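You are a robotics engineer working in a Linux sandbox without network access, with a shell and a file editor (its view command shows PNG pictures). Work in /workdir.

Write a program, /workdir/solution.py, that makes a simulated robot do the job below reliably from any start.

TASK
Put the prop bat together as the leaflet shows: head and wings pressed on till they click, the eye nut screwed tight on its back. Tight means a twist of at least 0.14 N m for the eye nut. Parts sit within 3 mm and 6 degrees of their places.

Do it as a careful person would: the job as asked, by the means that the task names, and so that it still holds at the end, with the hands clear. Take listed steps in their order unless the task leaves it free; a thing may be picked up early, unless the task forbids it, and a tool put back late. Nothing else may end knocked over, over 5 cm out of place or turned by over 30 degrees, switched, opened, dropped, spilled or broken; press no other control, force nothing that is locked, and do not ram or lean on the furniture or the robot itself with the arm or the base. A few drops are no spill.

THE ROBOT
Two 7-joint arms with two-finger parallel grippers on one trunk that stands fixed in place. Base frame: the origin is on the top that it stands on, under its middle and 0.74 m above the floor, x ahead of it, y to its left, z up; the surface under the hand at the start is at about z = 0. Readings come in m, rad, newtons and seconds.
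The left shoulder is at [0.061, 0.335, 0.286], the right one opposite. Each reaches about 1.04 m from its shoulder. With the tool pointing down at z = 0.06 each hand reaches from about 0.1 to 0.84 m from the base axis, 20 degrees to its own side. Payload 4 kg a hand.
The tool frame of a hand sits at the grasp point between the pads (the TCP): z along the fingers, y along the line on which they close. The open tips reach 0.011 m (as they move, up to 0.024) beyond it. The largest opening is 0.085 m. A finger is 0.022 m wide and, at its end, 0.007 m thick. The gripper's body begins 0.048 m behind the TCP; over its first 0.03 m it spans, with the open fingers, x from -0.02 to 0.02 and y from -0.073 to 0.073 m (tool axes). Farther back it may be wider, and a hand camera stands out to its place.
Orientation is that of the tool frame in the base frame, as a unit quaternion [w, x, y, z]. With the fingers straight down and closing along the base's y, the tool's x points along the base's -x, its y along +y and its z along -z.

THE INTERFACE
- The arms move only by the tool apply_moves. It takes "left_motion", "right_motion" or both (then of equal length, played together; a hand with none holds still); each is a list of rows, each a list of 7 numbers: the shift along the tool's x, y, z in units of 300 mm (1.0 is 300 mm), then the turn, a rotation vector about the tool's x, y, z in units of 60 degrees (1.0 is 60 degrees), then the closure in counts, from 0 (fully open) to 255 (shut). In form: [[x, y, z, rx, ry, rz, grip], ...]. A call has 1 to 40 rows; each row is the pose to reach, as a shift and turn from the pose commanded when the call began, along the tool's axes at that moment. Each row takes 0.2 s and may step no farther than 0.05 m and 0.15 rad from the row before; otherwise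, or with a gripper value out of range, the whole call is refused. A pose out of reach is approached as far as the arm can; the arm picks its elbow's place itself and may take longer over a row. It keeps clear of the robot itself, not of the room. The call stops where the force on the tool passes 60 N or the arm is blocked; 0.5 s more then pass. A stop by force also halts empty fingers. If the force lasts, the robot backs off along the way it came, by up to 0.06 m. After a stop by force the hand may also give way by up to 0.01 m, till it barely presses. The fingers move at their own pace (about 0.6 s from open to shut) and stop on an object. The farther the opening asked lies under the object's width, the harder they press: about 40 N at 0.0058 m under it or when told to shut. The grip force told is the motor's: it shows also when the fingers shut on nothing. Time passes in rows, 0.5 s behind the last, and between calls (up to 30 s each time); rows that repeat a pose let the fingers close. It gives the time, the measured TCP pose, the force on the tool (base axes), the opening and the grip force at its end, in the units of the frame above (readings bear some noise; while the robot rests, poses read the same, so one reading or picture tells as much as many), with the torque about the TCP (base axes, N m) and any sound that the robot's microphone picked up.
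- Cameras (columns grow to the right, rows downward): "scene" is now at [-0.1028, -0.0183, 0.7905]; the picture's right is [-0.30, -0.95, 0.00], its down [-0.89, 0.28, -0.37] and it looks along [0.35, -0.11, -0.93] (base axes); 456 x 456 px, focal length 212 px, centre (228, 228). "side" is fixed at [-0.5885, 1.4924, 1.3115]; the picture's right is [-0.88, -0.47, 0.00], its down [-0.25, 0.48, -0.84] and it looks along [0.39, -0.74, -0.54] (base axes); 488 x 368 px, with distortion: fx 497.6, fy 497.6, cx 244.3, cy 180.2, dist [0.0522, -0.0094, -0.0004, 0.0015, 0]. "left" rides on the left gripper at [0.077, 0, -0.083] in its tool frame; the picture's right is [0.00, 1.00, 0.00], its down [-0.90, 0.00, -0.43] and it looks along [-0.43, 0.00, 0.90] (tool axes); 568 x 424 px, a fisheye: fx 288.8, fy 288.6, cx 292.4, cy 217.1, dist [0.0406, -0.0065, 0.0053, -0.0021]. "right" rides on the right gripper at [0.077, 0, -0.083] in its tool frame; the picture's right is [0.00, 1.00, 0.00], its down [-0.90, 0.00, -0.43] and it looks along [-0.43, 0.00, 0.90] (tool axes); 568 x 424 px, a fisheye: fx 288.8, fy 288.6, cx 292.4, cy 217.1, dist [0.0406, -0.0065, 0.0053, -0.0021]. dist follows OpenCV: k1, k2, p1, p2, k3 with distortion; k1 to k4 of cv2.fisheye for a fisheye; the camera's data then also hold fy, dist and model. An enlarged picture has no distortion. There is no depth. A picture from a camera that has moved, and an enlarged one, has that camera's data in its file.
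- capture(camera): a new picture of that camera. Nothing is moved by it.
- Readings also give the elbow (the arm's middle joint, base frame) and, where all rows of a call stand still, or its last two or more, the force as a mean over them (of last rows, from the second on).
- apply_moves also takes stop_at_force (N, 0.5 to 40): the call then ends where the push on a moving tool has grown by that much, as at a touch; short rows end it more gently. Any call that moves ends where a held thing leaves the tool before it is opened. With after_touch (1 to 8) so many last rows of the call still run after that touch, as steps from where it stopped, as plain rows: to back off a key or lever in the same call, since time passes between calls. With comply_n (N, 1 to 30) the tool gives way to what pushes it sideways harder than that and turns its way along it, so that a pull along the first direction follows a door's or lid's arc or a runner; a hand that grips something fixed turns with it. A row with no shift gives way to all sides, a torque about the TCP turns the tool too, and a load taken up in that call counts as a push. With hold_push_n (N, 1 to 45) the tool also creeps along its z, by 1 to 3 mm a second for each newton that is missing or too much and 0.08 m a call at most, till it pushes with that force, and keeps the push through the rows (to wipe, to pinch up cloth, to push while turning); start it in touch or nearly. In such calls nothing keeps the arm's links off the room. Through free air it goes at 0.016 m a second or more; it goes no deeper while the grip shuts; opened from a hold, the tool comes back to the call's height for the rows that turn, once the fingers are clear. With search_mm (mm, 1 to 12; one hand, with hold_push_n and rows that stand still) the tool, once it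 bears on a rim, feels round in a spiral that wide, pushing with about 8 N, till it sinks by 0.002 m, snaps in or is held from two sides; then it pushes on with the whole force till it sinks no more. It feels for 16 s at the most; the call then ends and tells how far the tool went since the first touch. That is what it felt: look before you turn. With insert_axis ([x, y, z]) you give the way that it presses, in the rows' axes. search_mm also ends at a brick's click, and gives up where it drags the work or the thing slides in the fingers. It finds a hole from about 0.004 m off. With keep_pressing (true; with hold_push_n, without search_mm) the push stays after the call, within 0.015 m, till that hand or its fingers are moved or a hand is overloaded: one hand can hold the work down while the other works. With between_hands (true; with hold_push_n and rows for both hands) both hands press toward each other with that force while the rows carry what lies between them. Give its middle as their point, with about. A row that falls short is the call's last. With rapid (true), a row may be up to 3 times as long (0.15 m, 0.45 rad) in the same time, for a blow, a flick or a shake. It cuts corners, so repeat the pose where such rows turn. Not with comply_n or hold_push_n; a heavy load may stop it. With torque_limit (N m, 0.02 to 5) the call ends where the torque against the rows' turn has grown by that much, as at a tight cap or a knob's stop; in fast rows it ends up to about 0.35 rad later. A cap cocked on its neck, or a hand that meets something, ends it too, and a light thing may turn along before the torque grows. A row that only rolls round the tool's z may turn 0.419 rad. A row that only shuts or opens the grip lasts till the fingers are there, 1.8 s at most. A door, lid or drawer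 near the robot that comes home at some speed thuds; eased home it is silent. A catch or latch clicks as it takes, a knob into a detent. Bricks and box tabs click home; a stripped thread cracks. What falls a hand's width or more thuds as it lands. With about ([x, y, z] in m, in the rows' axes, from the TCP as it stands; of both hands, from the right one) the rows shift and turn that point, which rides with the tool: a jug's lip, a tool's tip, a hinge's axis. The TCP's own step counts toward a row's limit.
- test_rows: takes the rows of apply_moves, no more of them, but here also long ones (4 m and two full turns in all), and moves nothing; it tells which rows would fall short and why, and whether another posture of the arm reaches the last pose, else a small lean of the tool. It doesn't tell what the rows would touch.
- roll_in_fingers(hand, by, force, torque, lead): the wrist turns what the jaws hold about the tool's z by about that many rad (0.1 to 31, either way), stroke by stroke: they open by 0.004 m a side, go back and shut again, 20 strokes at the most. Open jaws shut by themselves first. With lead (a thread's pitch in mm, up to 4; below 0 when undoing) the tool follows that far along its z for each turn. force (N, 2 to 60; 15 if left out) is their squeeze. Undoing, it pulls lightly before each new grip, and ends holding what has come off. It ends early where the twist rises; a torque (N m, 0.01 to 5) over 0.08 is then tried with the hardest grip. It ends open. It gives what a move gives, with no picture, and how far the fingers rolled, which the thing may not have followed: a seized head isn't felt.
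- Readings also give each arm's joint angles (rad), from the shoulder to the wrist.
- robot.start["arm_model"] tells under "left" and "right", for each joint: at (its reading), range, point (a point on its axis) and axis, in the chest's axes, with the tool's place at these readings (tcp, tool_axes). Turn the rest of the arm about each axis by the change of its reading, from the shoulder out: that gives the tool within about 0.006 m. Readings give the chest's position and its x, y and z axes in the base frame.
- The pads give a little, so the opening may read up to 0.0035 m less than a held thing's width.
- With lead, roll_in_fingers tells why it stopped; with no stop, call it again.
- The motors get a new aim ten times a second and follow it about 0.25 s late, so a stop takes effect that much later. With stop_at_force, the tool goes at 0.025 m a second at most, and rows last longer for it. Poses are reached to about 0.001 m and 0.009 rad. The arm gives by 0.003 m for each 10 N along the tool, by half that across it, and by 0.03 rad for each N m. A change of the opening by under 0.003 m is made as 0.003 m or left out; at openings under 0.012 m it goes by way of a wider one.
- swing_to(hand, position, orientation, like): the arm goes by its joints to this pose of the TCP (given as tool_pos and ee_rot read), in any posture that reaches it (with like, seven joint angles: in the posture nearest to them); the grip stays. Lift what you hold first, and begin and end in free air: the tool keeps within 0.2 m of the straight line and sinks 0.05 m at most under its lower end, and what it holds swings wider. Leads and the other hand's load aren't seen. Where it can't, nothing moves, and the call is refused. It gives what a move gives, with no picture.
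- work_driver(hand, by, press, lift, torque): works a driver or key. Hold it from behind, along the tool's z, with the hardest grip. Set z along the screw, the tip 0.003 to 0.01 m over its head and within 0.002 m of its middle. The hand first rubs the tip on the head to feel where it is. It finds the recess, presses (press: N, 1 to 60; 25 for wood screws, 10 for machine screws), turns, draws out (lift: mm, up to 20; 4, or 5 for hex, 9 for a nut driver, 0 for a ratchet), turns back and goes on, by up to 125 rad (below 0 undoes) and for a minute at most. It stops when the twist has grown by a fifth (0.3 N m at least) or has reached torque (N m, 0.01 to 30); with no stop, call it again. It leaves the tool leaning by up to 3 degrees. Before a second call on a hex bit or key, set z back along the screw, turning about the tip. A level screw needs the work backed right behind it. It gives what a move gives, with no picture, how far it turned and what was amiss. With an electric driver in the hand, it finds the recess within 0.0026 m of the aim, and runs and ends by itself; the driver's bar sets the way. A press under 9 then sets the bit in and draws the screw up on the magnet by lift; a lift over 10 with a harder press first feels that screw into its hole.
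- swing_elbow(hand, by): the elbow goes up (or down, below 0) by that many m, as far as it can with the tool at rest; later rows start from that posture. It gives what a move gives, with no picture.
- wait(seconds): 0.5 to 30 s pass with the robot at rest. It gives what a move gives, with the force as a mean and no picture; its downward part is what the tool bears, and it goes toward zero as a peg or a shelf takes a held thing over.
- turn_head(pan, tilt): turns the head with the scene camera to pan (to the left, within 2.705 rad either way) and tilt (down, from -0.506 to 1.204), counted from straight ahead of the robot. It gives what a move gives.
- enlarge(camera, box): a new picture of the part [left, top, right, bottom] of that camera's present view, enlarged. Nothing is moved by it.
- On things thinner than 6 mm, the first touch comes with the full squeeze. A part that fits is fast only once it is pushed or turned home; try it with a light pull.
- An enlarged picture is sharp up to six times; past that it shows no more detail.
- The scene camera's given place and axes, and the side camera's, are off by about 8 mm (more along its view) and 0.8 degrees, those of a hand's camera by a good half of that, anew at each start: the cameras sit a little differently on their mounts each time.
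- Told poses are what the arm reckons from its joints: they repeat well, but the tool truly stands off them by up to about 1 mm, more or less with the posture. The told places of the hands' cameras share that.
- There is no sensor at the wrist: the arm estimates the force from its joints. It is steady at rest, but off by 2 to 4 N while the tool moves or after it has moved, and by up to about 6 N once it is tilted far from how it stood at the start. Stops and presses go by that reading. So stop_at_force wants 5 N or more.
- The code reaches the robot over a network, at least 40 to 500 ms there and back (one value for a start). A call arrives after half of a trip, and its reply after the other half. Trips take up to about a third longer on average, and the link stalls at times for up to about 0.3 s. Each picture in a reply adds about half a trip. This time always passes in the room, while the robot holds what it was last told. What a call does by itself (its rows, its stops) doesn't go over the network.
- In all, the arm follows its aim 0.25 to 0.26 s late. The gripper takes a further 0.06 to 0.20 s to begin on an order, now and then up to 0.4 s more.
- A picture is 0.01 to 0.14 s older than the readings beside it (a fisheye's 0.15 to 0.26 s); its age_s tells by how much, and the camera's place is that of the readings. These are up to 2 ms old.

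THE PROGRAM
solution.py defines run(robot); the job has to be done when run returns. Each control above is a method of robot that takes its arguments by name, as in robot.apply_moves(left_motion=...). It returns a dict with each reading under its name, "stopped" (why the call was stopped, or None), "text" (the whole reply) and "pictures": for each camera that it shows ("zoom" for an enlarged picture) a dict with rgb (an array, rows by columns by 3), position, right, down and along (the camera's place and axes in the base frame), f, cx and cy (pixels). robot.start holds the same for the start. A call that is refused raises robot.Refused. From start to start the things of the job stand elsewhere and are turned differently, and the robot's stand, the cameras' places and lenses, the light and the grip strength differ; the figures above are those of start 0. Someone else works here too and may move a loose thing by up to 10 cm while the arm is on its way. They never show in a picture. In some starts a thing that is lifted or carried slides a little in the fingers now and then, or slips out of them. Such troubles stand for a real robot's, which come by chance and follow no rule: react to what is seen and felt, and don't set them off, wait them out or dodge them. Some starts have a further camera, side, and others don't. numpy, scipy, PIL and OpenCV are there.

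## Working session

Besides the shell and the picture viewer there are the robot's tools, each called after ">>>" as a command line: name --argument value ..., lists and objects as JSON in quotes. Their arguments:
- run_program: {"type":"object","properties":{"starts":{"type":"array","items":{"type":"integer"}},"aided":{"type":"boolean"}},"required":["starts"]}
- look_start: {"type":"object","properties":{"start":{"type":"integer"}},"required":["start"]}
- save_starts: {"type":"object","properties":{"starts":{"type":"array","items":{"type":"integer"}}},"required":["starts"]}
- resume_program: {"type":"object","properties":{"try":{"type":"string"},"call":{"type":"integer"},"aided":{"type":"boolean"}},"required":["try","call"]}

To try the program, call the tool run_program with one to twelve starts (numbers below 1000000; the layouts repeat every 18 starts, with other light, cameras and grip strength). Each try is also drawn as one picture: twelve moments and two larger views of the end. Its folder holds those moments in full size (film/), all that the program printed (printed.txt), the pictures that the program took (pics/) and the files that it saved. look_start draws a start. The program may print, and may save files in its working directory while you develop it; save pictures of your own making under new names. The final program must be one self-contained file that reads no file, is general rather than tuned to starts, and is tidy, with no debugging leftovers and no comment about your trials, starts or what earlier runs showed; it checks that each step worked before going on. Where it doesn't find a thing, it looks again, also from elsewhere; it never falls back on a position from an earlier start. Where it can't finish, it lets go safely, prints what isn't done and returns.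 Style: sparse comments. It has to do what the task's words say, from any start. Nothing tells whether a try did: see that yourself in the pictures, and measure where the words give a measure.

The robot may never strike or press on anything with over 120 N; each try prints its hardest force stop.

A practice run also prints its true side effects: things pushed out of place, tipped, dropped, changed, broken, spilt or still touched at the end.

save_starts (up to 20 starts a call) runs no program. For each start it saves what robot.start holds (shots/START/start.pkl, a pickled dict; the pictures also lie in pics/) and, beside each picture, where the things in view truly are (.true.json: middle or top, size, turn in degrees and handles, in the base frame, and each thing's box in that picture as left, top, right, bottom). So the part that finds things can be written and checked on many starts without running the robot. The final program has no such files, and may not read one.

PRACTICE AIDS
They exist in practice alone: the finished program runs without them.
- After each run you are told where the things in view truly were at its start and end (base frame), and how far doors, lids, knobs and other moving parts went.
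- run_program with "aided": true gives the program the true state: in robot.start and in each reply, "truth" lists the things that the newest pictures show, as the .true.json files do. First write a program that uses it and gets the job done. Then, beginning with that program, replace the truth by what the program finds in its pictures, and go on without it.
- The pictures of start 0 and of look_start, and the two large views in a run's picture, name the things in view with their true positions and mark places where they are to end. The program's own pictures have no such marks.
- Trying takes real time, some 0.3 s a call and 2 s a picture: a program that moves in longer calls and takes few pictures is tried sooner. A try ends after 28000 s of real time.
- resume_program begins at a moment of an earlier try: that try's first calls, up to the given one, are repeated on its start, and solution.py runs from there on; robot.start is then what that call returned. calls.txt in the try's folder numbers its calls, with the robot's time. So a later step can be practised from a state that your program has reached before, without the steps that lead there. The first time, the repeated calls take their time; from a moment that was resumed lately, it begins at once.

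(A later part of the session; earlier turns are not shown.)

View /tmp/sc1.png

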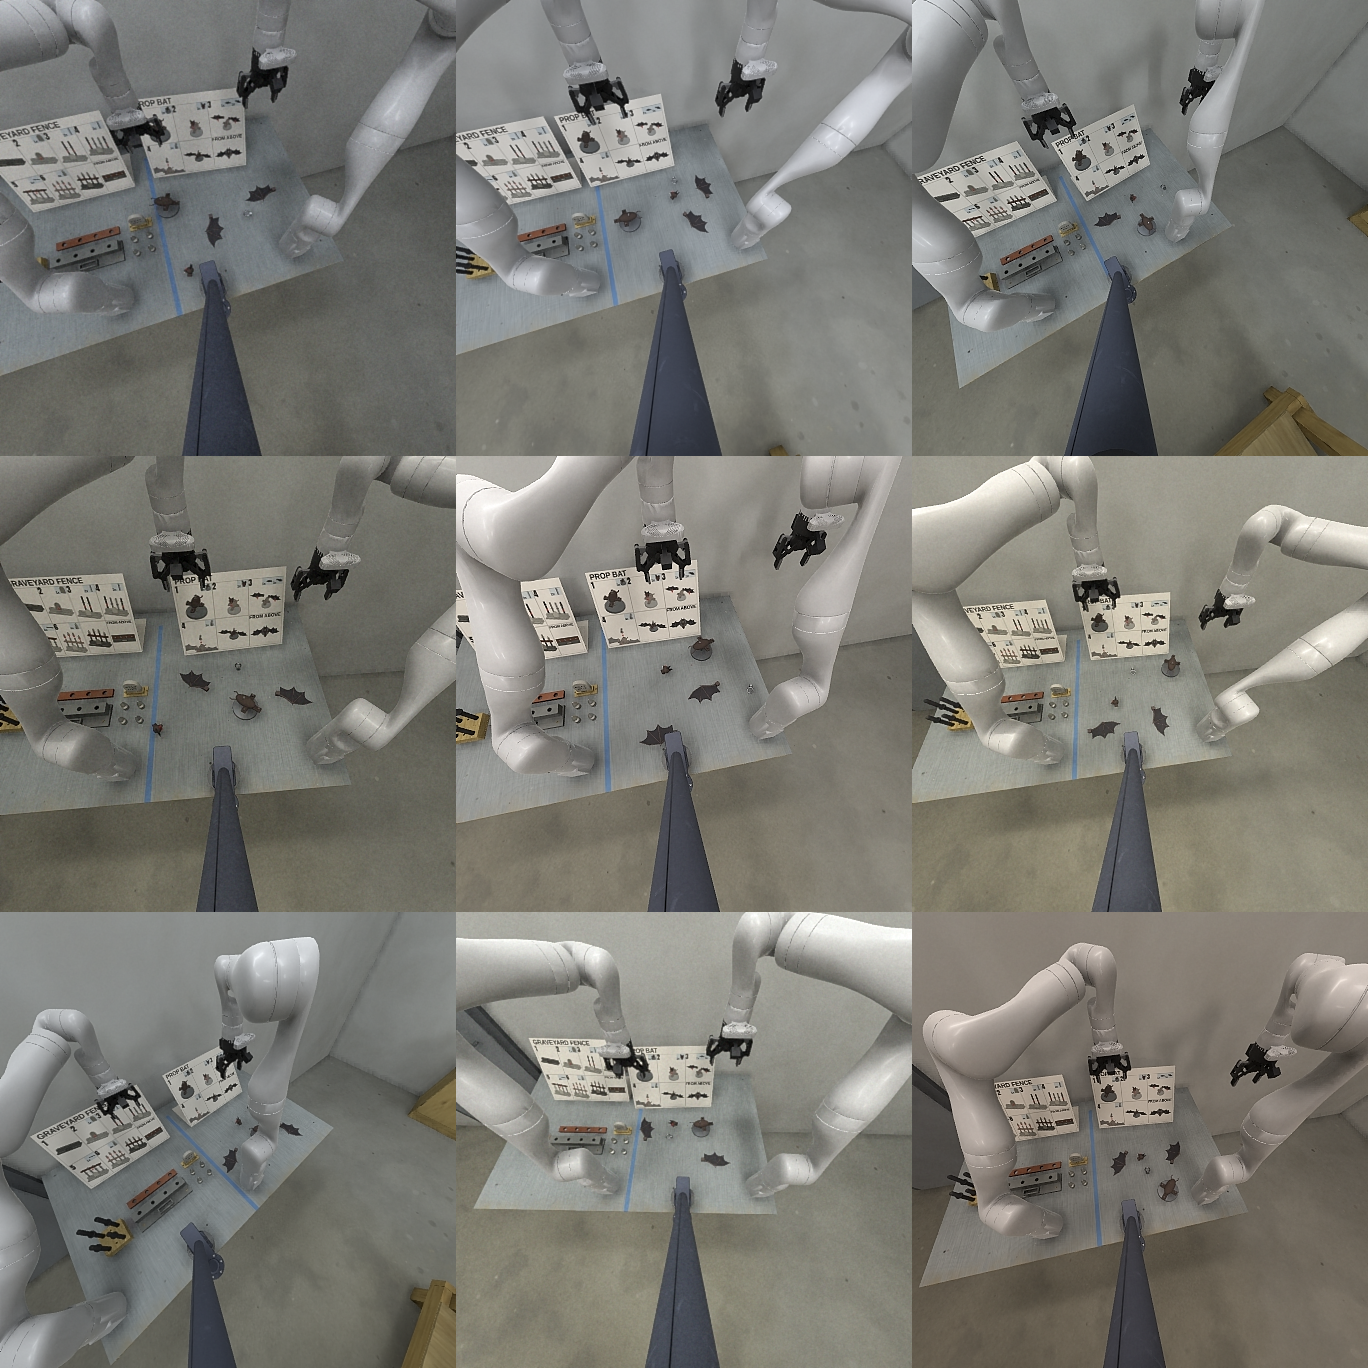

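View /tmp/sc2.png

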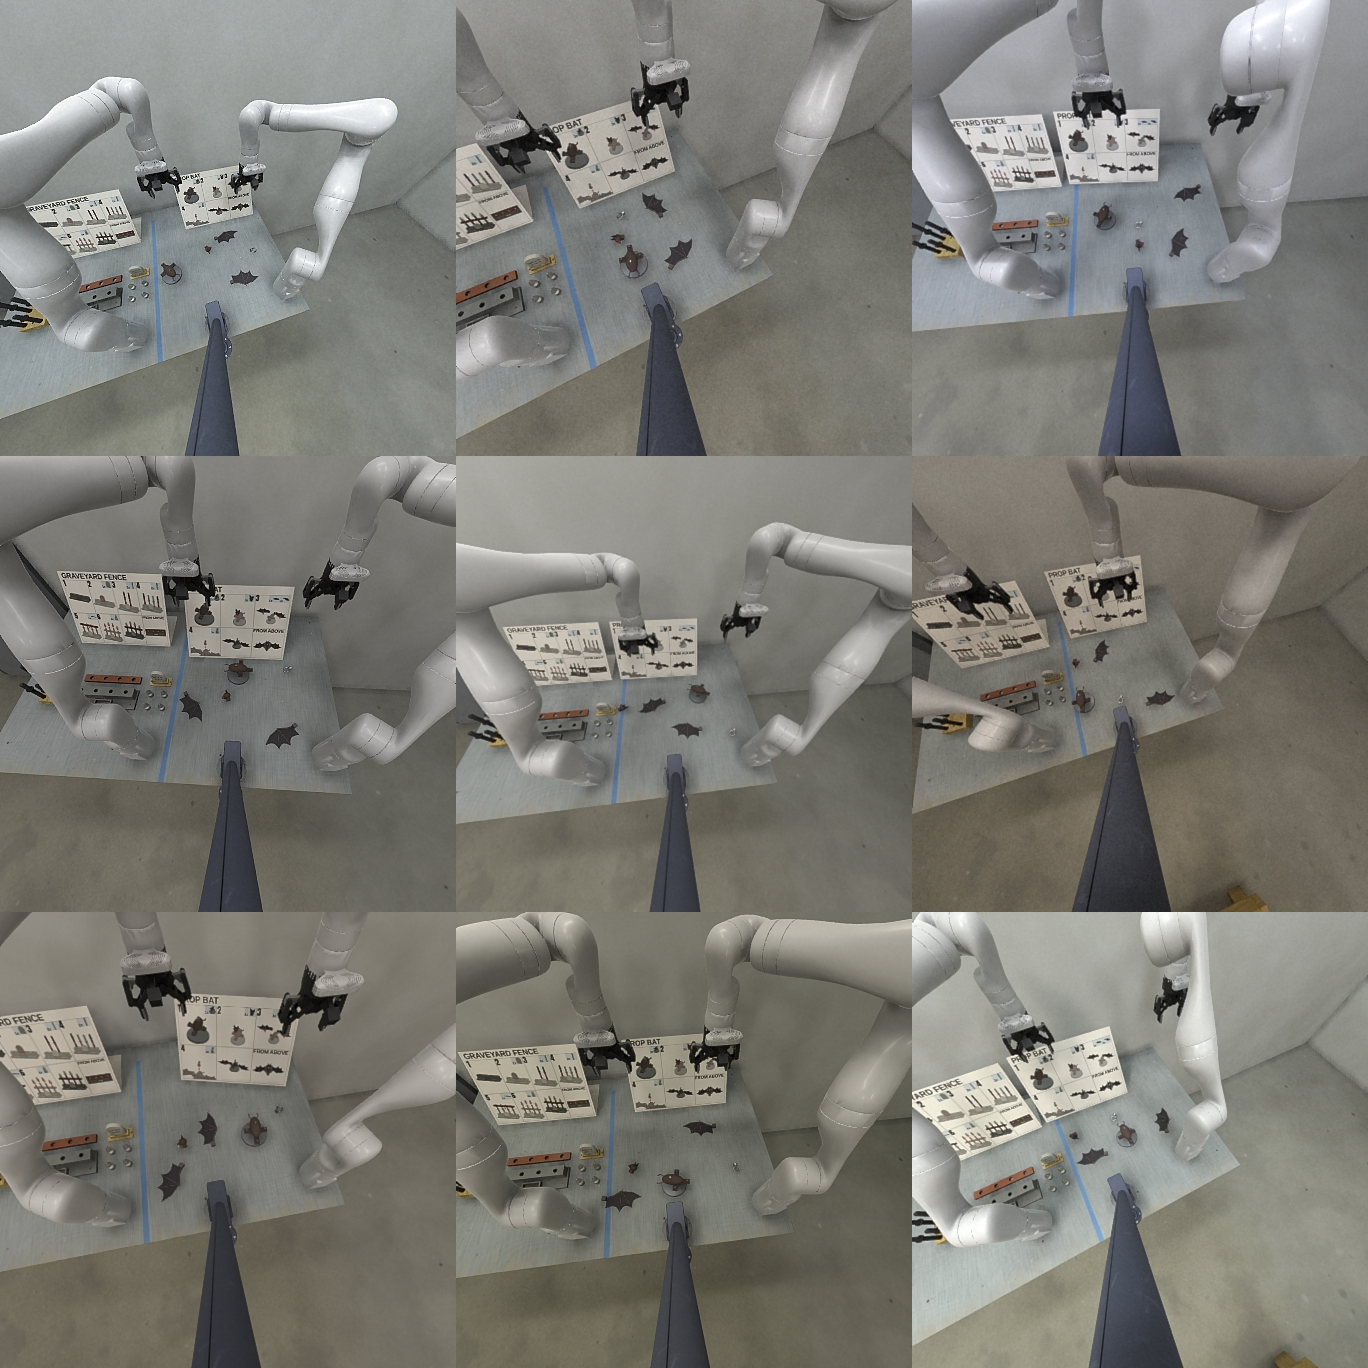

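```bash
mkdir -p /workdir/dev; cd /workdir; cat > dev/base.py <<'E'
import numpy as np, cv2, pickle, time
from scipy.spatial.transform import Rotation as Rot

def q2R(q):
    return Rot.from_quat([q[1],q[2],q[3],q[0]]).as_matrix()
def R2q(R):
    x,y,z,w=Rot.from_matrix(R).as_quat(); return [float(w),float(x),float(y),float(z)]
def rz(a): return Rot.from_rotvec([0,0,a]).as_matrix()
def ry(a): return Rot.from_rotvec([0,a,0]).as_matrix()
def rx(a): return Rot.from_rotvec([a,0,0]).as_matrix()
DOWN=np.diag([-1.,1,-1])
CAMP=np.array([0.077,0,-0.083])
CAMR=np.array([[0,1,0],[-0.902,0,-0.4314],[-0.4314,0,0.902]]).T
class Arm:
    def __init__(s,robot,name):
        s.r=robot; s.n=name; s.last=robot.start
        s.p=np.array(robot.start[name+'_tool_pos']); s.R=q2R(robot.start[name+'_ee_rot']); s.g=0
    def rows(s,p,R,g=None,step=0.045,turn=0.14,hold=0):
        d=s.R.T@(np.array(p)-s.p); rv=Rot.from_matrix(s.R.T@R).as_rotvec()
        n=int(max(1,np.ceil(np.linalg.norm(d)/step),np.ceil(np.linalg.norm(rv)/turn)))
        g=s.g if g is None else g
        rows=[[*map(float,d*k/n/0.3),*map(float,rv*k/n/(np.pi/3)),g] for k in range(1,n+1)]
        return rows+[rows[-1]]*hold
    def go(s,p,R=None,g=None,step=0.045,turn=0.14,hold=0,**kw):
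        R=s.R if R is None else R
        rows=s.rows(p,R,g,step,turn,hold)
        o=s.r.apply_moves(**{s.n+'_motion':rows},**kw)
        s.last=o
        if g is not None: s.g=g
        if o['stopped']:
            print('STOP',o['stopped']); s.sync(o)
        else:
            s.p=np.array(p,float); s.R=R
            e=np.linalg.norm(np.array(o[s.n+'_tool_pos'])-s.p)
            if e>0.004: print('short',e,o['text'][:600])
        return o
    def sync(s,o):
        s.p=np.array(o[s.n+'_tool_pos']); s.R=q2R(o[s.n+'_ee_rot'])
    def swing(s,p,R,**kw):
        o=s.r.swing_to(hand=s.n,position=[float(v) for v in p],orientation=R2q(R),**kw)
        s.p=np.array(p,float); s.R=R; s.last=o
        return o
def look_pose(target,dist,az,el):
    # camera looks at target along heading az, el below the horizon
    along=np.array([np.cos(az)*np.cos(el),np.sin(az)*np.cos(el),-np.sin(el)])
    right=np.array([-np.sin(az),np.cos(az),0]); down=np.cross(along,right)
    C=np.array([right,down,along]).T
    u,_,v=np.linalg.svd(CAMR); R=C@(u@v).T
    return np.array(target)-dist*along-R@CAMP,R
def project(c,P):
    P=np.atleast_2d(P)-np.array(c['position'])
    x=P@np.array(c['right']); y=P@np.array(c['down']); z=P@np.array(c['along'])
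    if c.get('model')=='fisheye':
        r=np.hypot(x,y)+1e-12; t=np.arctan2(r,z); k=c['dist']
        td=t*(1+k[0]*t**2+k[1]*t**4+k[2]*t**6+k[3]*t**8)
        return np.c_[c['cx']+c['f']*td*x/r,c['cy']+c['fy']*td*y/r]
    return np.c_[c['cx']+c['f']*x/z,c['cy']+c.get('fy',c['f'])*y/z]
E
cat > dev/e1.py <<'E'
def run(robot):
    th={t['name']:t for t in robot.start['truth']} if isinstance(robot.start['truth'],list) else robot.start['truth']
    print(robot.start['truth'])
    A=Arm(robot,'right'); L=Arm(robot,'left')
    o=L.go([0.35,0.45,0.4],DOWN)
    print(o['text']); print(o.keys(), {k:v['rgb'].shape for k,v in o['pictures'].items()})
    o=robot.enlarge(camera='scene',box=[138,88,196,146]); print(o['text'], {k:v for k,v in o['pictures']['zoom'].items() if k!='rgb'}, o['pictures']['zoom']['rgb'].shape)
    o=robot.enlarge(camera='scene',box=[135,80,255,185])
    p,R=look_pose([0.58,-0.097,0.14],0.32,0,0.75)
    print(p,R)
    o=A.go(p,R)
    print(o['text'])
    o=robot.capture(camera='right')
    c=o['pictures']['right']
    for b in ([100,60,300,220],[280,60,480,220],[100,180,300,340],[280,180,480,340]):
        o=robot.enlarge(camera='right',box=b); print(o['text'], {k:v for k,v in o['pictures']['zoom'].items() if k!='rgb'}, o['pictures']['zoom']['rgb'].shape)
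E
cat dev/base.py dev/e1.py > solution.py
```

```text
(no output)
```

>>> run_program --starts '[0]' --aided true

```text
start 0: the program ran to its end; ended at 9 s after 9 calls; force stops 0; side effects: none; picture: runs/002_start0/film.png
truly, at the start (base frame, m): bat body middle [0.372, 0.096, 0.042], turned -109.0 degrees; bat head middle [0.088, 0.071, 0.016], turned 66.0 degrees; left bat wing middle [0.212, -0.065, 0.008], turned 85.0 degrees; right bat wing middle [0.322, -0.298, 0.008], turned 179.0 degrees; eye nut middle [0.244, -0.215, 0.006], turned 155.0 degrees; small headstone middle [0.33, 0.215, 0.044], turned -90.0 degrees; bat leaflet middle [0.603, -0.097, 0.133], turned -98.0 degrees; finial middle [0.267, 0.187, 0.024], turned 90.0 degrees; finial middle [0.267, 0.245, 0.024], turned 90.0 degrees; finial middle [0.211, 0.187, 0.024], turned 90.0 degrees; finial middle [0.211, 0.245, 0.024], turned 90.0 degrees; fence leaflet middle [0.614, 0.42, 0.133], turned -90.0 degrees; fence cross rail middle [0.33, 0.42, 0.006], turned -90.0 degrees
truly, at the end (base frame, m): bat body middle [0.372, 0.096, 0.042], turned -109.0 degrees; bat head middle [0.088, 0.071, 0.016], turned 66.0 degrees; left bat wing middle [0.212, -0.065, 0.008], turned 85.0 degrees; right bat wing middle [0.322, -0.298, 0.008], turned 179.0 degrees; eye nut middle [0.244, -0.215, 0.006], turned 155.0 degrees; bat leaflet middle [0.603, -0.097, 0.133], turned -98.0 degrees; tall picket middle [0.278, 0.597, 0.089], turned -90.0 degrees; short picket middle [0.222, 0.597, 0.074], turned -90.0 degrees; tall picket middle [0.278, 0.653, 0.089], turned -90.0 degrees; fence cross rail middle [0.33, 0.42, 0.006], turned -90.0 degrees; short picket middle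 [0.222, 0.653, 0.074], turned -90.0 degrees; fence leaflet middle [0.614, 0.42, 0.133], turned -90.0 degrees; small headstone middle [0.33, 0.215, 0.044], turned -90.0 degrees; finial middle [0.267, 0.245, 0.024], turned 90.0 degrees; finial middle [0.267, 0.187, 0.024], turned 90.0 degrees
lt', 'truth', 'pictures']) {}
7.86 times; it has an f, cx and cy of its own {'position': array([-0.1028, -0.0182,  0.7905]), 'right': array([-0.3034, -0.9529,  0.    ]), 'down': array([-0.8865,  0.2823, -0.3666]), 'along': array([ 0.3493, -0.1112, -0.9304]), 'f': 1670.0, 'cx': 707.6, 'cy': 1100.7, 'age_s': 0.032} (456, 456, 3)
[ 0.44789372 -0.097       0.3090629 ] [[-0.93062371  0.          0.36597748]
 [ 0.          1.          0.        ]
 [-0.36597748  0.         -0.93062371]]
time_s: 7.0
left_tool_pos: [0.3505, 0.4491, 0.3998]
left_ee_rot: [0.0, 0.0, 1.0, 0.0]
left_force: [-0.8, -1.7, -0.8]
left_torque: [0.26, -0.17, -0.03]
left_finger_gap: 0.0852
left_gripper_force: 0.1
left_joint angles: [-1.597, 0.429, -1.772, 1.538, 0.424, 1.684, 2.998]
left_elbow: [0.043, 0.4989, 0.671]
right_tool_pos: [0.4479, -0.0975, 0.3096]
right_ee_rot: [0.187, 0.001, 0.982, -0.001]
right_force: [0.8, -0.8, 0.5]
right_torque: [-0.04, 0.01, 0.0]
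right_finger_gap: 0.0852
right_gripper_force: 0.0
right_joint angles: [-0.222, 0.389, -1.262, 1.73, 0.752, 1.166, 1.895]
right_elbow: [0.208, -0.3739, 0.6771]
right joints allow a turn about the tool's z of: [5.236, -1.571]
chest position: [-0.0001, -0.0001, 0.2858]
chest axes: [[1.0, 0.0, 0.0], [0.0, 1.0, 0.0], [0.0, 0.0, 1.0]]
head pan, tilt: [-0.309, 1.196]
2.21 times; it has an f, cx and cy of its own {'position': array([ 0.3465, -0.0964,  0.3588]), 'right': array([-1.0e-04,  1.0e+00,  2.8e-03]), 'down': array([ 0.6806, -0.0021,  0.7327]), 'along': array([ 0.7327,  0.0019, -0.6806]), 'f': 638.5, 'cx': 549.3, 'cy': 504.5, 'age_s': 0.157} (568, 568, 3)
2.24 times; it has an f, cx and cy of its own {'position': array([ 0.3465, -0.0965,  0.3587]), 'right': array([-1.0e-04,  1.0e+00,  3.1e-03]), 'down': array([ 0.6809, -0.0022,  0.7325]), 'along': array([ 0.7325,  0.0022, -0.6809]), 'f': 646.7, 'cx': 30.1, 'cy': 505.4, 'age_s': 0.164} (568, 568, 3)
2.31 times; it has an f, cx and cy of its own {'position': array([ 0.3465, -0.0965,  0.3587]), 'right': array([-1.0e-04,  1.0e+00,  3.1e-03]), 'down': array([ 0.681 , -0.0022,  0.7323]), 'along': array([ 0.7323,  0.0021, -0.681 ]), 'f': 668.4, 'cx': 549.3, 'cy': 158.1, 'age_s': 0.165} (568, 568, 3)
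2.34 times; it has an f, cx and cy of its own {'position': array([ 0.3465, -0.0965,  0.3587]), 'right': array([-1.0e-04,  1.0e+00,  3.1e-03]), 'down': array([ 0.6811, -0.0022,  0.7323]), 'along': array([ 0.7323,  0.0021, -0.6811]), 'f': 675.9, 'cx': 30.6, 'cy': 157.7, 'age_s': 0.175} (568, 568, 3)
```

```bash
cd /workdir/runs/002_start0; ls -R . | head -60; cat calls.txt; head -c 3000 printed.txt; python3 -c "
import cv2,glob,numpy as np
fs=sorted(glob.glob('pics/*zoom*.png'))[-4:]
print(fs)
im=[cv2.imread(f)[::-1,::-1] for f in fs]
cv2.imwrite('/tmp/a.png',np.vstack([np.hstack([im[3],im[2]]),np.hstack([im[1],im[0]])]))
"
```

```text
.:
calls.txt
film
film.png
pics
printed.txt
solution.py

./film:
00_0s.png
01_0s.png
02_0s.png
03_5s.png
04_5s.png
05_5s.png
06_5s.png
07_5s.png
08_5s.png
09_9s.png
10_9s.png
11_9s.png

./pics:
000_left.json
000_left.png
000_right.json
000_right.png
000_scene.json
000_scene.png
000_side.json
000_side.png
002_zoom.json
002_zoom.png
003_zoom.json
003_zoom.png
006_right.json
006_right.png
007_zoom.json
007_zoom.png
008_zoom.json
008_zoom.png
009_zoom.json
009_zoom.png
010_zoom.json
010_zoom.png
1 4.7 s apply_moves
2 4.9 s enlarge
3 5.2 s enlarge
4 7.0 s apply_moves
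5 7.3 s capture
6 7.6 s enlarge
7 7.9 s enlarge
8 8.2 s enlarge
9 8.5 s enlarge
[{'name': 'bat body', 'centre': [0.372, 0.096, 0.042], 'size': [0.119, 0.096, 0.083], 'yaw': -109.0, 'tilt': 0, 'foot_top_z': [0.0, 0.083]}, {'name': 'bat head', 'centre': [0.088, 0.071, 0.016], 'size': [0.036, 0.035, 0.05], 'yaw': 66.0, 'tilt': 71, 'foot_top_z': [-0.009, 0.041]}, {'name': 'left bat wing', 'centre': [0.212, -0.065, 0.008], 'size': [0.079, 0.143, 0.016], 'yaw': 85.0, 'tilt': 0, 'foot_top_z': [0.0, 0.016]}, {'name': 'right bat wing', 'centre': [0.322, -0.298, 0.008], 'size': [0.079, 0.143, 0.016], 'yaw': 179.0, 'tilt': 0, 'foot_top_z': [0.0, 0.016]}, {'name': 'eye nut', 'centre': [0.244, -0.215, 0.006], 'size': [0.031, 0.017, 0.037], 'yaw': 155.0, 'tilt': 102, 'foot_top_z': [-0.006, 0.018]}, {'name': 'small headstone', 'centre': [0.33, 0.215, 0.044], 'size': [0.056, 0.014, 0.076], 'yaw': -90.0, 'tilt': 0, 'foot_top_z': [0.006, 0.082]}, {'name': 'bat leaflet', 'centre': [0.603, -0.097, 0.133], 'size': [0.42, 0.193, 0.265], 'yaw': -98.0, 'tilt': 0, 'foot_top_z': [0.0, 0.265]}, {'name': 'finial', 'centre': [0.267, 0.187, 0.024], 'size': [0.023, 0.023, 0.048], 'yaw': 90.0, 'tilt': 0, 'foot_top_z': [0.0, 0.048]}, {'name': 'finial', 'centre': [0.267, 0.245, 0.024], 'size': [0.023, 0.023, 0.048], 'yaw': 90.0, 'tilt': 0, 'foot_top_z': [0.0, 0.048]}, {'name': 'finial', 'centre': [0.211, 0.187, 0.024], 'size': [0.023, 0.023, 0.048], 'yaw': 90.0, 'tilt': 0, 'foot_top_z': [0.0, 0.048]}, {'name': 'finial', 'centre': [0.211, 0.245, 0.024], 'size': [0.023, 0.023, 0.048], 'yaw': 90.0, 'tilt': 0, 'foot_top_z': [0.0, 0.048]}, {'name': 'fence leaflet', 'centre': [0.614, 0.42, 0.133], 'size': [0.42, 0.193, 0.265], 'yaw': -90.0, 'tilt': 0, 'foot_top_z': [0.0, 0.265]}, {'name': 'fence cross rail', 'centre':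 [0.33, 0.42, 0.006], 'size': [0.24, 0.032, 0.012], 'yaw': -90.0, 'tilt': 0, 'foot_top_z': [0.0, 0.012]}]
time_s: 4.7
left_tool_pos: [0.3504, 0.449, 0.3998]
left_ee_rot: [0.0, 0.0, 1.0, 0.0]
left_force: [-0.4, -1.5, -1.1]
left_torque: [0.21, -0.12, -0.04]
left_finger_gap: 0.0852
left_gripper_force: 0.1
left_joint angles: [-1.597, 0.429, -1.772, 1.538, 0.424, 1.684, 2.998]
left_elbow: [0.043, 0.4989, 0.671]
right_tool_pos: [0.4539, -0.2994, 0.3385]
right_ee_rot: [0.0, 0.0, 1.0, 0.0]
right_force: [0.1, 0.3, 0.3]
right_torque: [-0.2, -0.04, 0.03]
right_finger_gap: 0.0852
right_gripper_force: 0.1
right_joint angles: [-0.791, 0.565, -1.459, 1.501, 0.562, 1.571, 2.492]
right_elbow: [0.207, -0.494, 0.645]
left joints allow a turn about the tool's z of: [0.524, -6.283]
chest position: [-0.0001, -0.0001, 0.2858]
chest axes: [[1.0, 0.0, 0.0], [0.0, 1.0, 0.0], [0.0, 0.0, 1.0]]
head pan, tilt: [-0.309, 1.196]
dict_keys(['stopped', 'text', 'time_s', 'left_tool_pos', 'left_ee_rot', 'left_force', 'left_torque', 'left_finger_gap', 'left_gripper_force', 'left_joint angles', 'left_elbow', 'right_tool_pos', 'right_ee_rot', 'right_force', 'right_torque', 'right_finger_gap', 'right_gripper_force', 'right_joint angles', 'right_elbow', "left joints allow a turn about the to['pics/007_zoom.png', 'pics/008_zoom.png', 'pics/009_zoom.png', 'pics/010_zoom.png']
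```

View /tmp/a.png

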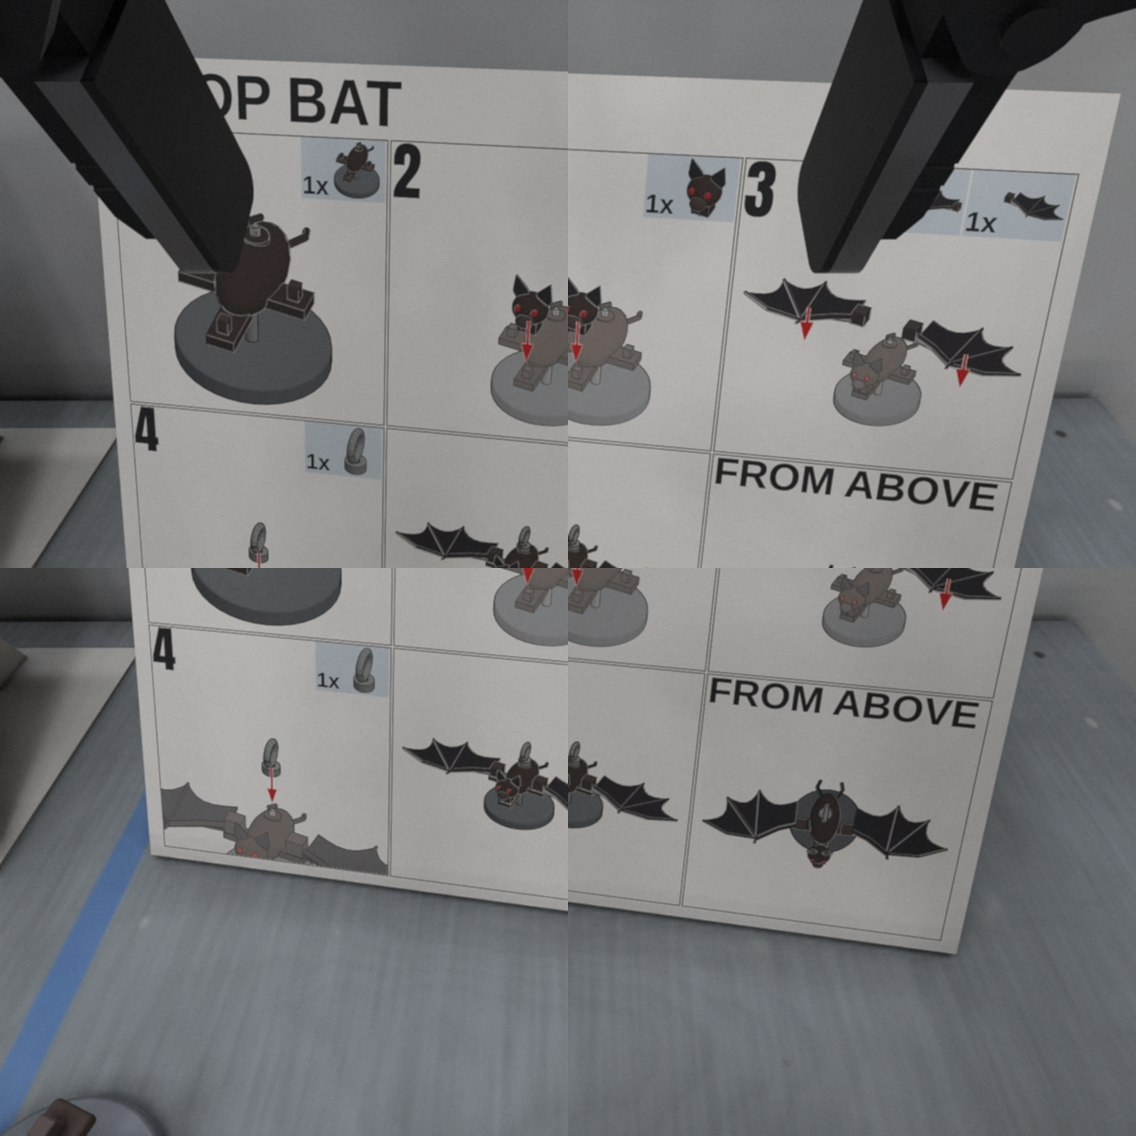

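```bash
cd /workdir; cat >> dev/base.py <<'E'
def hand_cam(A,o=None):
    c=dict(A.r.start['pictures'][A.n]) if 'pictures' in A.r.start and A.n in A.r.start['pictures'] else dict(f=288.8,cx=292.4,cy=217.1,fy=288.6,dist=[0.0406,-0.0065,0.0053,-0.0021],model='fisheye')
    C=A.R@CAMR
    c.update(position=A.p+A.R@CAMP,right=C[:,0],down=C[:,1],along=C[:,2])
    return c
SHOTS=[]
def zoom(A,P,half,tag=''):
    c=hand_cam(A); u,v=project(c,P)[0]
    h=half/np.linalg.norm(np.array(P)-c['position'])*c['f']
    o=A.r.enlarge(camera=A.n,box=[int(max(0,u-h)),int(max(0,v-h)),int(min(568,u+h)),int(min(424,v+h))])
    z=dict(o['pictures']['zoom']); z['tag']=tag; z['tool']=(A.p.copy(),A.R.copy()); z['truth']=o.get('truth'); z['arm']=A.n
    SHOTS.append(z)
    return z
def dump():
    pickle.dump(SHOTS,open('shots.pkl','wb'))
E
cat > dev/e2.py <<'E'
def run(robot):
    th={t['name']:t for t in robot.start['truth']}
    A=Arm(robot,'right'); L=Arm(robot,'left')
    o=L.go([0.35,0.5,0.4],DOWN)
    B=np.array(th['bat body']['centre']); yaw=np.radians(th['bat body']['yaw'])
    B[2]=0.055
    def view(P,dist,az,el,half,tag):
        p,R=look_pose(P,dist,az,el)
        try:
            A.go(A.p+[0,0,max(0,0.25-A.p[2])])
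            A.swing(np.r_[p[:2],max(p[2],0.25)],R)
            A.go(p,R,hold=2)
            zoom(A,P,half,tag)
            print(tag,p.round(3),A.last['right_joint angles'],A.last['right_elbow'])
        except robot.Refused as e:
            print(tag,'refused',e)
    for k in range(4):
        view(B,0.2,yaw+k*np.pi/2,np.pi/2,0.075,f'body top {k}')
    for k in range(8):
        view(B,0.21,yaw+k*np.pi/4,np.radians(35),0.075,f'body side {k}')
    dump()
E
cat dev/base.py dev/e2.py > solution.py
cat > dev/sheet.py <<'E'
import sys,pickle,cv2,numpy as np
def sheet(ims,cols,size=None,gamma=0.7,tags=None):
    out=[]
    for i,im in enumerate(ims):
        if size: im=cv2.resize(im,(size,int(size*im.shape[0]/im.shape[1])),interpolation=cv2.INTER_AREA)
        im=(255*(im/255.)**gamma).astype(np.uint8).copy()
        if tags: cv2.putText(im,str(tags[i]),(4,16),0,0.5,(255,255,0),1)
        out.append(im)
    h=max(i.shape[0] for i in out); w=max(i.shape[1] for i in out)
    rows=(len(out)+cols-1)//cols
    S=np.zeros((rows*h,cols*w,3),np.uint8)
    for i,im in enumerate(out):
        r,c=divmod(i,cols); S[r*h:r*h+im.shape[0],c*w:c*w+im.shape[1]]=im
    return S[:,:,::-1]
if __name__=='__main__':
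    S=pickle.load(open(sys.argv[1],'rb'))
    idx=eval(sys.argv[2]); cols=int(sys.argv[3]); size=int(sys.argv[4])
    cv2.imwrite('/tmp/a.png',sheet([S[i]['rgb'] for i in idx],cols,size,tags=[f"{i} {S[i].get('tag','')}" for i in idx]))
E
```

```text
(no output)
```

>>> run_program --starts '[3]' --aided true

```text
start 3: the program ran to its end; ended at 90 s after 49 calls; force stops 0; side effects: none; picture: runs/003_start3/film.png
truly, at the start (base frame, m): bat body middle [0.233, -0.095, 0.042], turned -126.0 degrees; bat head middle [0.171, 0.217, 0.016], turned -60.0 degrees; left bat wing middle [0.268, -0.287, 0.008], turned 166.0 degrees; right bat wing middle [0.366, 0.088, 0.008], turned 136.0 degrees; eye nut middle [0.415, -0.087, 0.006], turned 87.0 degrees; bat leaflet middle [0.596, -0.071, 0.133], turned -86.0 degrees; small headstone middle [0.33, 0.315, 0.044], turned -90.0 degrees; finial middle [0.267, 0.287, 0.024], turned 90.0 degrees
truly, at the end (base frame, m): bat body middle [0.232, -0.044, 0.042], turned -127.0 degrees; bat head middle [0.171, 0.217, 0.016], turned -60.0 degrees; left bat wing middle [0.268, -0.287, 0.008], turned 166.0 degrees; right bat wing middle [0.366, 0.088, 0.008], turned 136.0 degrees; eye nut middle [0.415, -0.087, 0.006], turned 87.0 degrees; bat leaflet middle [0.596, -0.071, 0.133], turned -86.0 degrees; tall picket middle [0.278, 0.697, 0.089], turned -90.0 degrees; finial middle [0.267, 0.287, 0.024], turned 90.0 degrees; fence cross rail middle [0.33, 0.52, 0.006], turned -90.0 degrees; finial middle [0.211, 0.287, 0.024], turned 90.0 degrees; short picket middle [0.222, 0.697, 0.074], turned -90.0 degrees; small headstone middle [0.33, 0.315, 0.044], turned -90.0 degrees; tall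 picket middle [0.278, 0.753, 0.089], turned -90.0 degrees; fence leaflet middle [0.613, 0.52, 0.133], turned -90.0 degrees; finial middle [0.267, 0.345, 0.024], turned 90.0 degrees; finial middle [0.211, 0.345, 0.024], turned 90.0 degrees
lbow: [-0.175,
body top 1 [ 0.26  -0.115  0.147] [-0.082, 0.452, -0.654, 2.124, -0.188, 0.836, 2.107] [0.2392, -0.3512, 0.666]
body top 2 [ 0.253 -0.068  0.147] [0.314, 0.866, -1.079, 1.717, 0.557, 1.454, 2.499] [0.3641, -0.2398, 0.563]
body top 3 [ 0.206 -0.075  0.147] [-0.833, -0.822, -1.698, 2.119, -0.466, 0.934, -1.265] [-0.1599, -0.1078, 0.5681]
body side 0 [ 0.271 -0.043  0.141] [0.688, 0.735, -0.412, 1.566, 0.209, 1.415, -0.218] [0.2799, -0.157, 0.6]
body side 1 [ 0.223 -0.032  0.141] [1.084, 0.642, -0.279, 1.712, 0.358, 1.321, 0.195] [0.182, -0.111, 0.624]
body side 2 [ 0.181 -0.057  0.141] [1.218, 0.496, -0.476, 2.066, 0.663, 1.122, 0.382] [0.1341, -0.1459, 0.657]
body side 3 [ 0.17  -0.105  0.141] [1.492, 0.211, -0.318, 2.531, 0.981, 0.721, 0.641] [0.0719, -0.2449, 0.6979]
short 0.10898599800553282 time_s: 67.0
left_tool_pos: [0.3497, 0.5, 0.4004]
left_ee_rot: [0.0, 0.0, 1.0, -0.001]
left_force: [1.9, -0.7, -0.1]
left_torque: [0.23, 0.17, -0.12]
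left_finger_gap: 0.0851
left_gripper_force: 0.2
left_joint angles: [-1.599, 0.515, -1.745, 1.48, 0.511, 1.735, 3.061]
left_elbow: [0.042, 0.5312, 0.6552]
right_tool_pos: [0.195, -0.147, 0.25]
right_ee_rot: [0.228, -0.439, 0.862, 0.114]
right_force: [-0.2, -1.1, -2.1]
right_torque: [0.22, 0.05, -0.15]
right_finger_gap: 0.0851
right_gripper_force: 0.0
right_joint angles: [1.841, -0.621, 0.339, 2.532, 0.644, 0.853, 2.218]
right_elbow: [0.1309, -0.56
body side 4 [ 0.195 -0.147  0.141] [1.841, -0.621, 0.339, 2.532, 0.644, 0.853, 2.218] [0.1309, -0.5632, 0.629]
short 0.10890003184034718 time_s: 68.3
left_tool_pos: [0.3497, 0.5, 0.4004]
left_ee_rot: [0.0, 0.0, 1.0, -0.001]
left_force: [1.8, -0.7, -0.1]
left_torque: [0.24, 0.16, -0.12]
left_finger_gap: 0.0851
left_gripper_force: 0.1
left_joint angles: [-1.599, 0.515, -1.745, 1.48, 0.511, 1.735, 3.061]
left_elbow: [0.042, 0.5312, 0.6552]
right_tool_pos: [0.1952, -0.1469, 0.3589]
right_ee_rot: [0.228, -0.439, 0.861, 0.114]
right_force: [-0.7, -0.6, -2.0]
right_torque: [0.26, 0.02, -0.13]
right_finger_gap: 0.0851
right_gripper_force: 0.1
right_joint angles: [1.859, -0.682, 0.243, 2.192, 0.504, 1.236, 2.372]
right_elbow: [0.1399, -
body side 5 [ 0.243 -0.158  0.141] [-0.356, 0.237, -0.525, 2.524, -0.815, 0.56, -0.841] [0.1481, -0.3691, 0.695]
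body side 6 [ 0.285 -0.133  0.141] [0.021, 0.476, -0.367, 2.066, -0.328, 0.939, -0.764] [0.2509, -0.3322, 0.6611]
body side 7 [ 0.296 -0.085  0.141] [0.351, 0.661, -0.393, 1.707, -0.028, 1.255, -0.548] [0.3032, -0.2469, 0.6189]
```

```bash
cd /workdir; python3 dev/sheet.py runs/003_start3/shots.pkl "range(12)" 4 380; python3 -c "
import pickle
for z in pickle.load(open('runs/003_start3/shots.pkl','rb')):
    print(z['tag'],[(t['centre'],t['yaw']) for t in z['truth'] if t['name']=='bat body'], z['f'])"
```

```text
body top 0 [([0.233, -0.095, 0.042], -126.0)] 692.1
body top 1 [([0.232, -0.044, 0.042], -127.0)] 692.1
body top 2 [([0.232, -0.044, 0.042], -127.0)] 692.1
body top 3 [([0.232, -0.044, 0.042], -127.0)] 692.1
body side 0 [([0.232, -0.044, 0.042], -127.0)] 731.9
body side 1 [([0.232, -0.044, 0.042], -127.0)] 731.9
body side 2 [([0.232, -0.044, 0.042], -127.0)] 731.9
body side 3 [([0.232, -0.044, 0.042], -127.0)] 731.9
body side 4 [([0.232, -0.044, 0.042], -127.0)] 731.9
body side 5 [([0.232, -0.044, 0.042], -127.0)] 731.9
body side 6 [([0.232, -0.044, 0.042], -127.0)] 731.9
body side 7 [([0.232, -0.044, 0.042], -127.0)] 731.9
```

View /tmp/a.png

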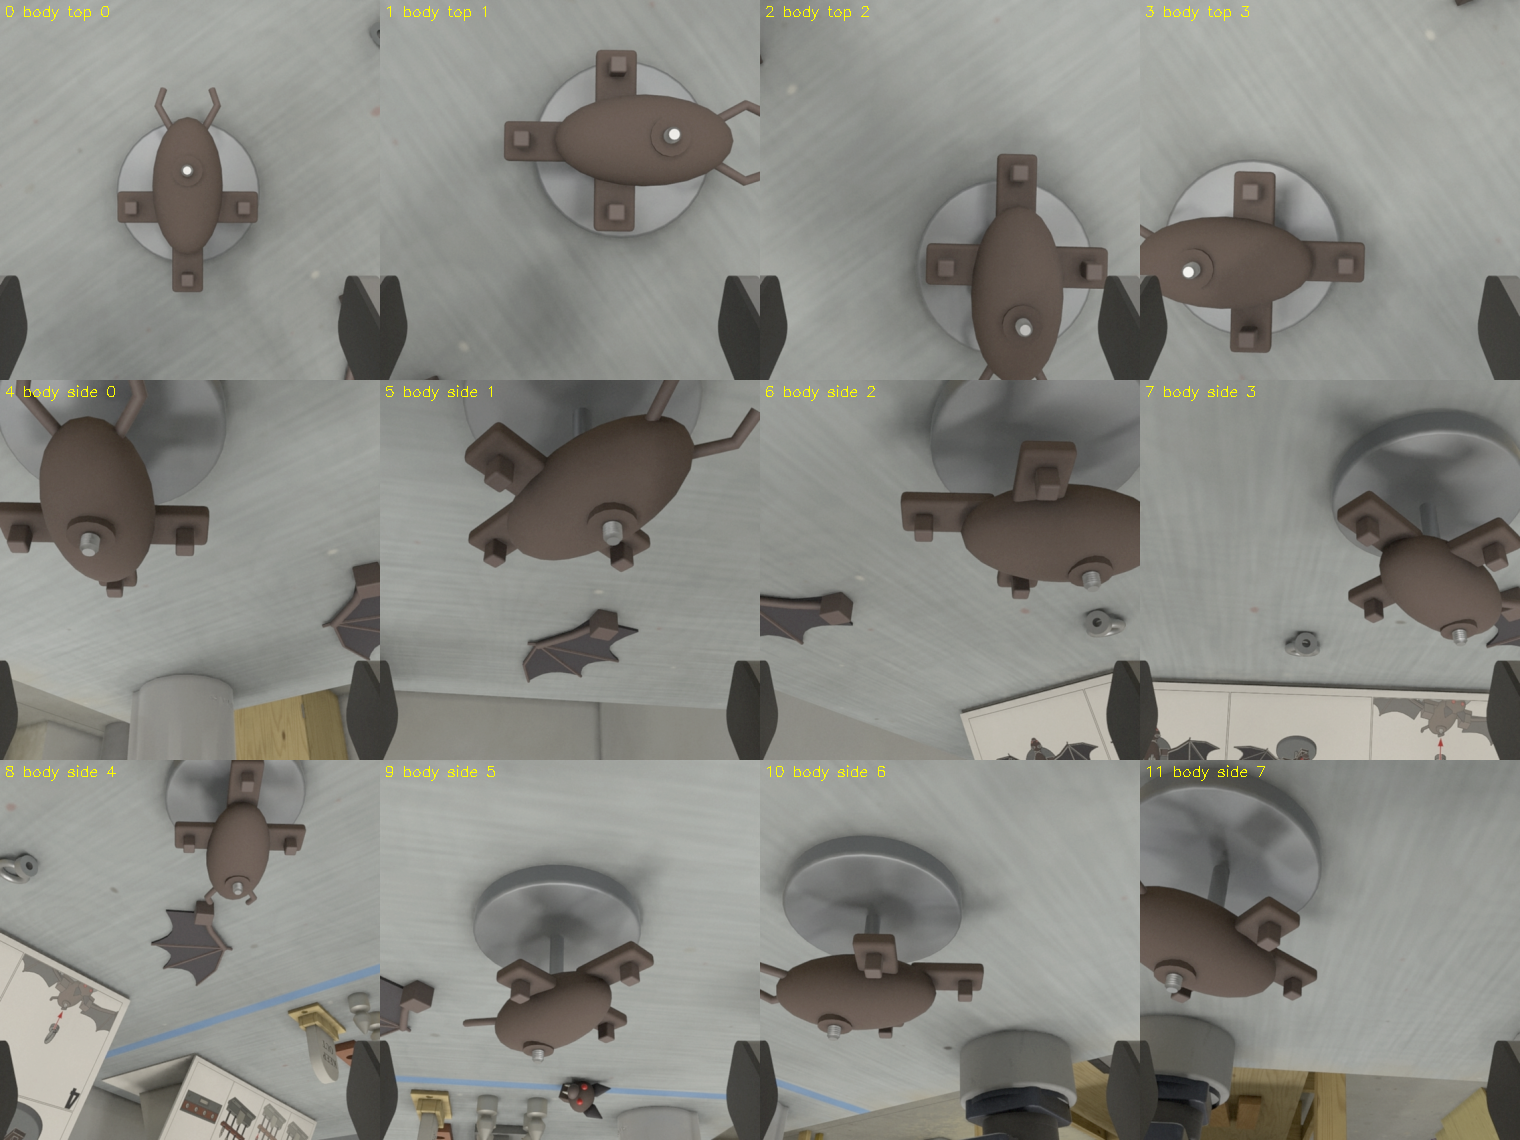

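```bash
cd /workdir; cat > dev/e2.py <<'E'
def run(robot):
    th={t['name']:t for t in robot.start['truth']}
    A=Arm(robot,'right'); L=Arm(robot,'left')
    o=L.go([0.35,0.5,0.4],DOWN)
    def view(name,dz,dist,az,el,half,tag):
        for it in range(2):
            t=th[name]; P=np.array(t['centre']); P[2]=dz
            p,R=look_pose(P,dist,np.radians(t['yaw'])+az,el)
            try:
                A.go(A.p+[0,0,max(0,0.22-A.p[2])])
                A.swing(np.r_[p[:2],max(p[2],0.22)],R)
                A.go(p,R,hold=2)
                z=zoom(A,P,half,tag)
                for u in z['truth']: th[u['name']]=u
                if th[name]['centre']==t['centre']: break
                SHOTS.pop()
            except robot.Refused as e:
                print(tag,'refused',e); break
    for name,dz,dist,half in (('bat head',0.015,0.17,0.035),('eye nut',0.006,0.17,0.03)):
        for k in range(2):
            view(name,dz,dist,k*np.pi/2,np.pi/2,half,f'{name} top {k}')
        for k in range(8):
            view(name,dz,dist+0.01,k*np.pi/4,np.radians(30),half,f'{name} side {k}')
    for name in ('left bat wing','right bat wing'):
        view(name,0.005,0.22,0,np.pi/2,0.085,f'{name} top')
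        for k in range(4):
            view(name,0.005,0.22,k*np.pi/2,np.radians(30),0.085,f'{name} side {k}')
    for k in range(2):
        view('bat body',0.055,0.2,k*np.pi/2,np.pi/2,0.075,f'body top {k}')
    for k in range(8):
        view('bat body',0.055,0.21,k*np.pi/4,np.radians(22),0.075,f'body side {k}')
    dump()
E
python3 - <<'E'
s=open('/workdir/dev/base.py').read()
s=s.replace("if e>0.004: print('short',e,o['text'][:600])","if e>0.004: print('short',round(e,4),s.p.round(3),o['text'].split('head pan')[1][:300]); s.sync(o)")
open('/workdir/dev/base.py','w').write(s)
E
cat dev/base.py dev/e2.py > solution.py
```

```text
(no output)
```

>>> run_program --starts '[11]' --aided true

```text
start 11: the program ran to its end; ended at 323 s after 151 calls; force stops 0; side effects: none; picture: runs/004_start11/film.png
truly, at the start (base frame, m): bat body middle [0.323, 0.11, 0.042], turned 158.0 degrees; bat head middle [0.188, -0.031, 0.016], turned -84.0 degrees; left bat wing middle [0.424, -0.277, 0.008], turned 28.0 degrees; right bat wing middle [0.188, -0.196, 0.008], turned 52.0 degrees; eye nut middle [0.285, -0.032, 0.006], turned -148.0 degrees; bat leaflet middle [0.615, 0.061, 0.133], turned -93.0 degrees; small headstone middle [0.33, 0.315, 0.044], turned -90.0 degrees
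truly, at the end (base frame, m): bat body middle [0.323, 0.11, 0.042], turned 158.0 degrees; bat head middle [0.188, -0.031, 0.016], turned -84.0 degrees; left bat wing middle [0.424, -0.277, 0.008], turned 28.0 degrees; right bat wing middle [0.188, -0.196, 0.008], turned 52.0 degrees; eye nut middle [0.285, -0.032, 0.006], turned -148.0 degrees; bat leaflet middle [0.62, 0.063, 0.133], turned -92.0 degrees; finial middle [0.267, 0.287, 0.024], turned 90.0 degrees; small headstone middle [0.33, 0.315, 0.044], turned -90.0 degrees; finial middle [0.211, 0.287, 0.024], turned 90.0 degrees; finial middle [0.267, 0.345, 0.024], turned 90.0 degrees; finial middle [0.211, 0.345, 0.024], turned 90.0 degrees; tall picket middle [0.278, 0.697, 0.089], turned -90.0 degrees; fence cross rail middle [0.33, 0.52, 0.006], turned -90.0 degrees; short picket middle [0.222, 0.697, 0.074], turned -90.0 degrees; tall picket middle [0.278, 0.753, 0.089], turned -90.0 degrees; fence leaflet middle [0.613, 0.52, 0.133], turned -90.0 degrees
short 0.0583 [ 0.192 -0.064  0.077] , tilt: [-0.086, 1.124]
short 0.0276 [ 0.143 -0.036  0.08 ] , tilt: [-0.086, 1.124]
bat head side 3 refused it found no way there; nothing moved
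short 0.1154 [ 0.193 -0.076  0.08 ] , tilt: [-0.086, 1.124]
STOP stopped in row 6 (right hand): the arm was blocked; the commanded pose is now the measured one
short 0.1084 [ 0.246 -0.056  0.071] , tilt: [-0.086, 1.124]
stops so far: 1
short 0.0882 [ 0.275 -0.076  0.071] , tilt: [-0.086, 1.124]
stops so far: 1
short 0.127 [ 0.353 -0.315  0.09 ] , tilt: [-0.086, 1.124]
stops so far: 1
right bat wing side 0 refused it found no way there; nothing moved
body side 1 refused it found no way there; nothing moved
body side 2 refused it found no way there; nothing moved
body side 3 refused it found no way there; nothing moved
```

```bash
cd /workdir; python3 -c "
import pickle
for i,z in enumerate(pickle.load(open('runs/004_start11/shots.pkl','rb'))):
    print(i,z['tag'],end='; ')"; python3 dev/sheet.py runs/004_start11/shots.pkl "range(9)" 3 480;  cp /tmp/a.png /tmp/b.png;python3 dev/sheet.py runs/004_start11/shots.pkl "range(9,19)" 4 380
```

```text
0 bat head top 0; 1 bat head top 1; 2 bat head side 0; 3 bat head side 1; 4 bat head side 2; 5 bat head side 4; 6 bat head side 5; 7 bat head side 6; 8 bat head side 7; 9 eye nut top 0; 10 eye nut top 1; 11 eye nut side 0; 12 eye nut side 1; 13 eye nut side 2; 14 eye nut side 3; 15 eye nut side 4; 16 eye nut side 5; 17 eye nut side 6; 18 eye nut side 7; 19 left bat wing top; 20 left bat wing side 0; 21 left bat wing side 1; 22 left bat wing side 2; 23 left bat wing side 3; 24 right bat wing top; 25 right bat wing side 1; 26 right bat wing side 2; 27 right bat wing side 3; 28 body top 0; 29 body top 1; 30 body side 0; 31 body side 4; 32 body side 5; 33 body side 6; 34 body side 7; 
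```

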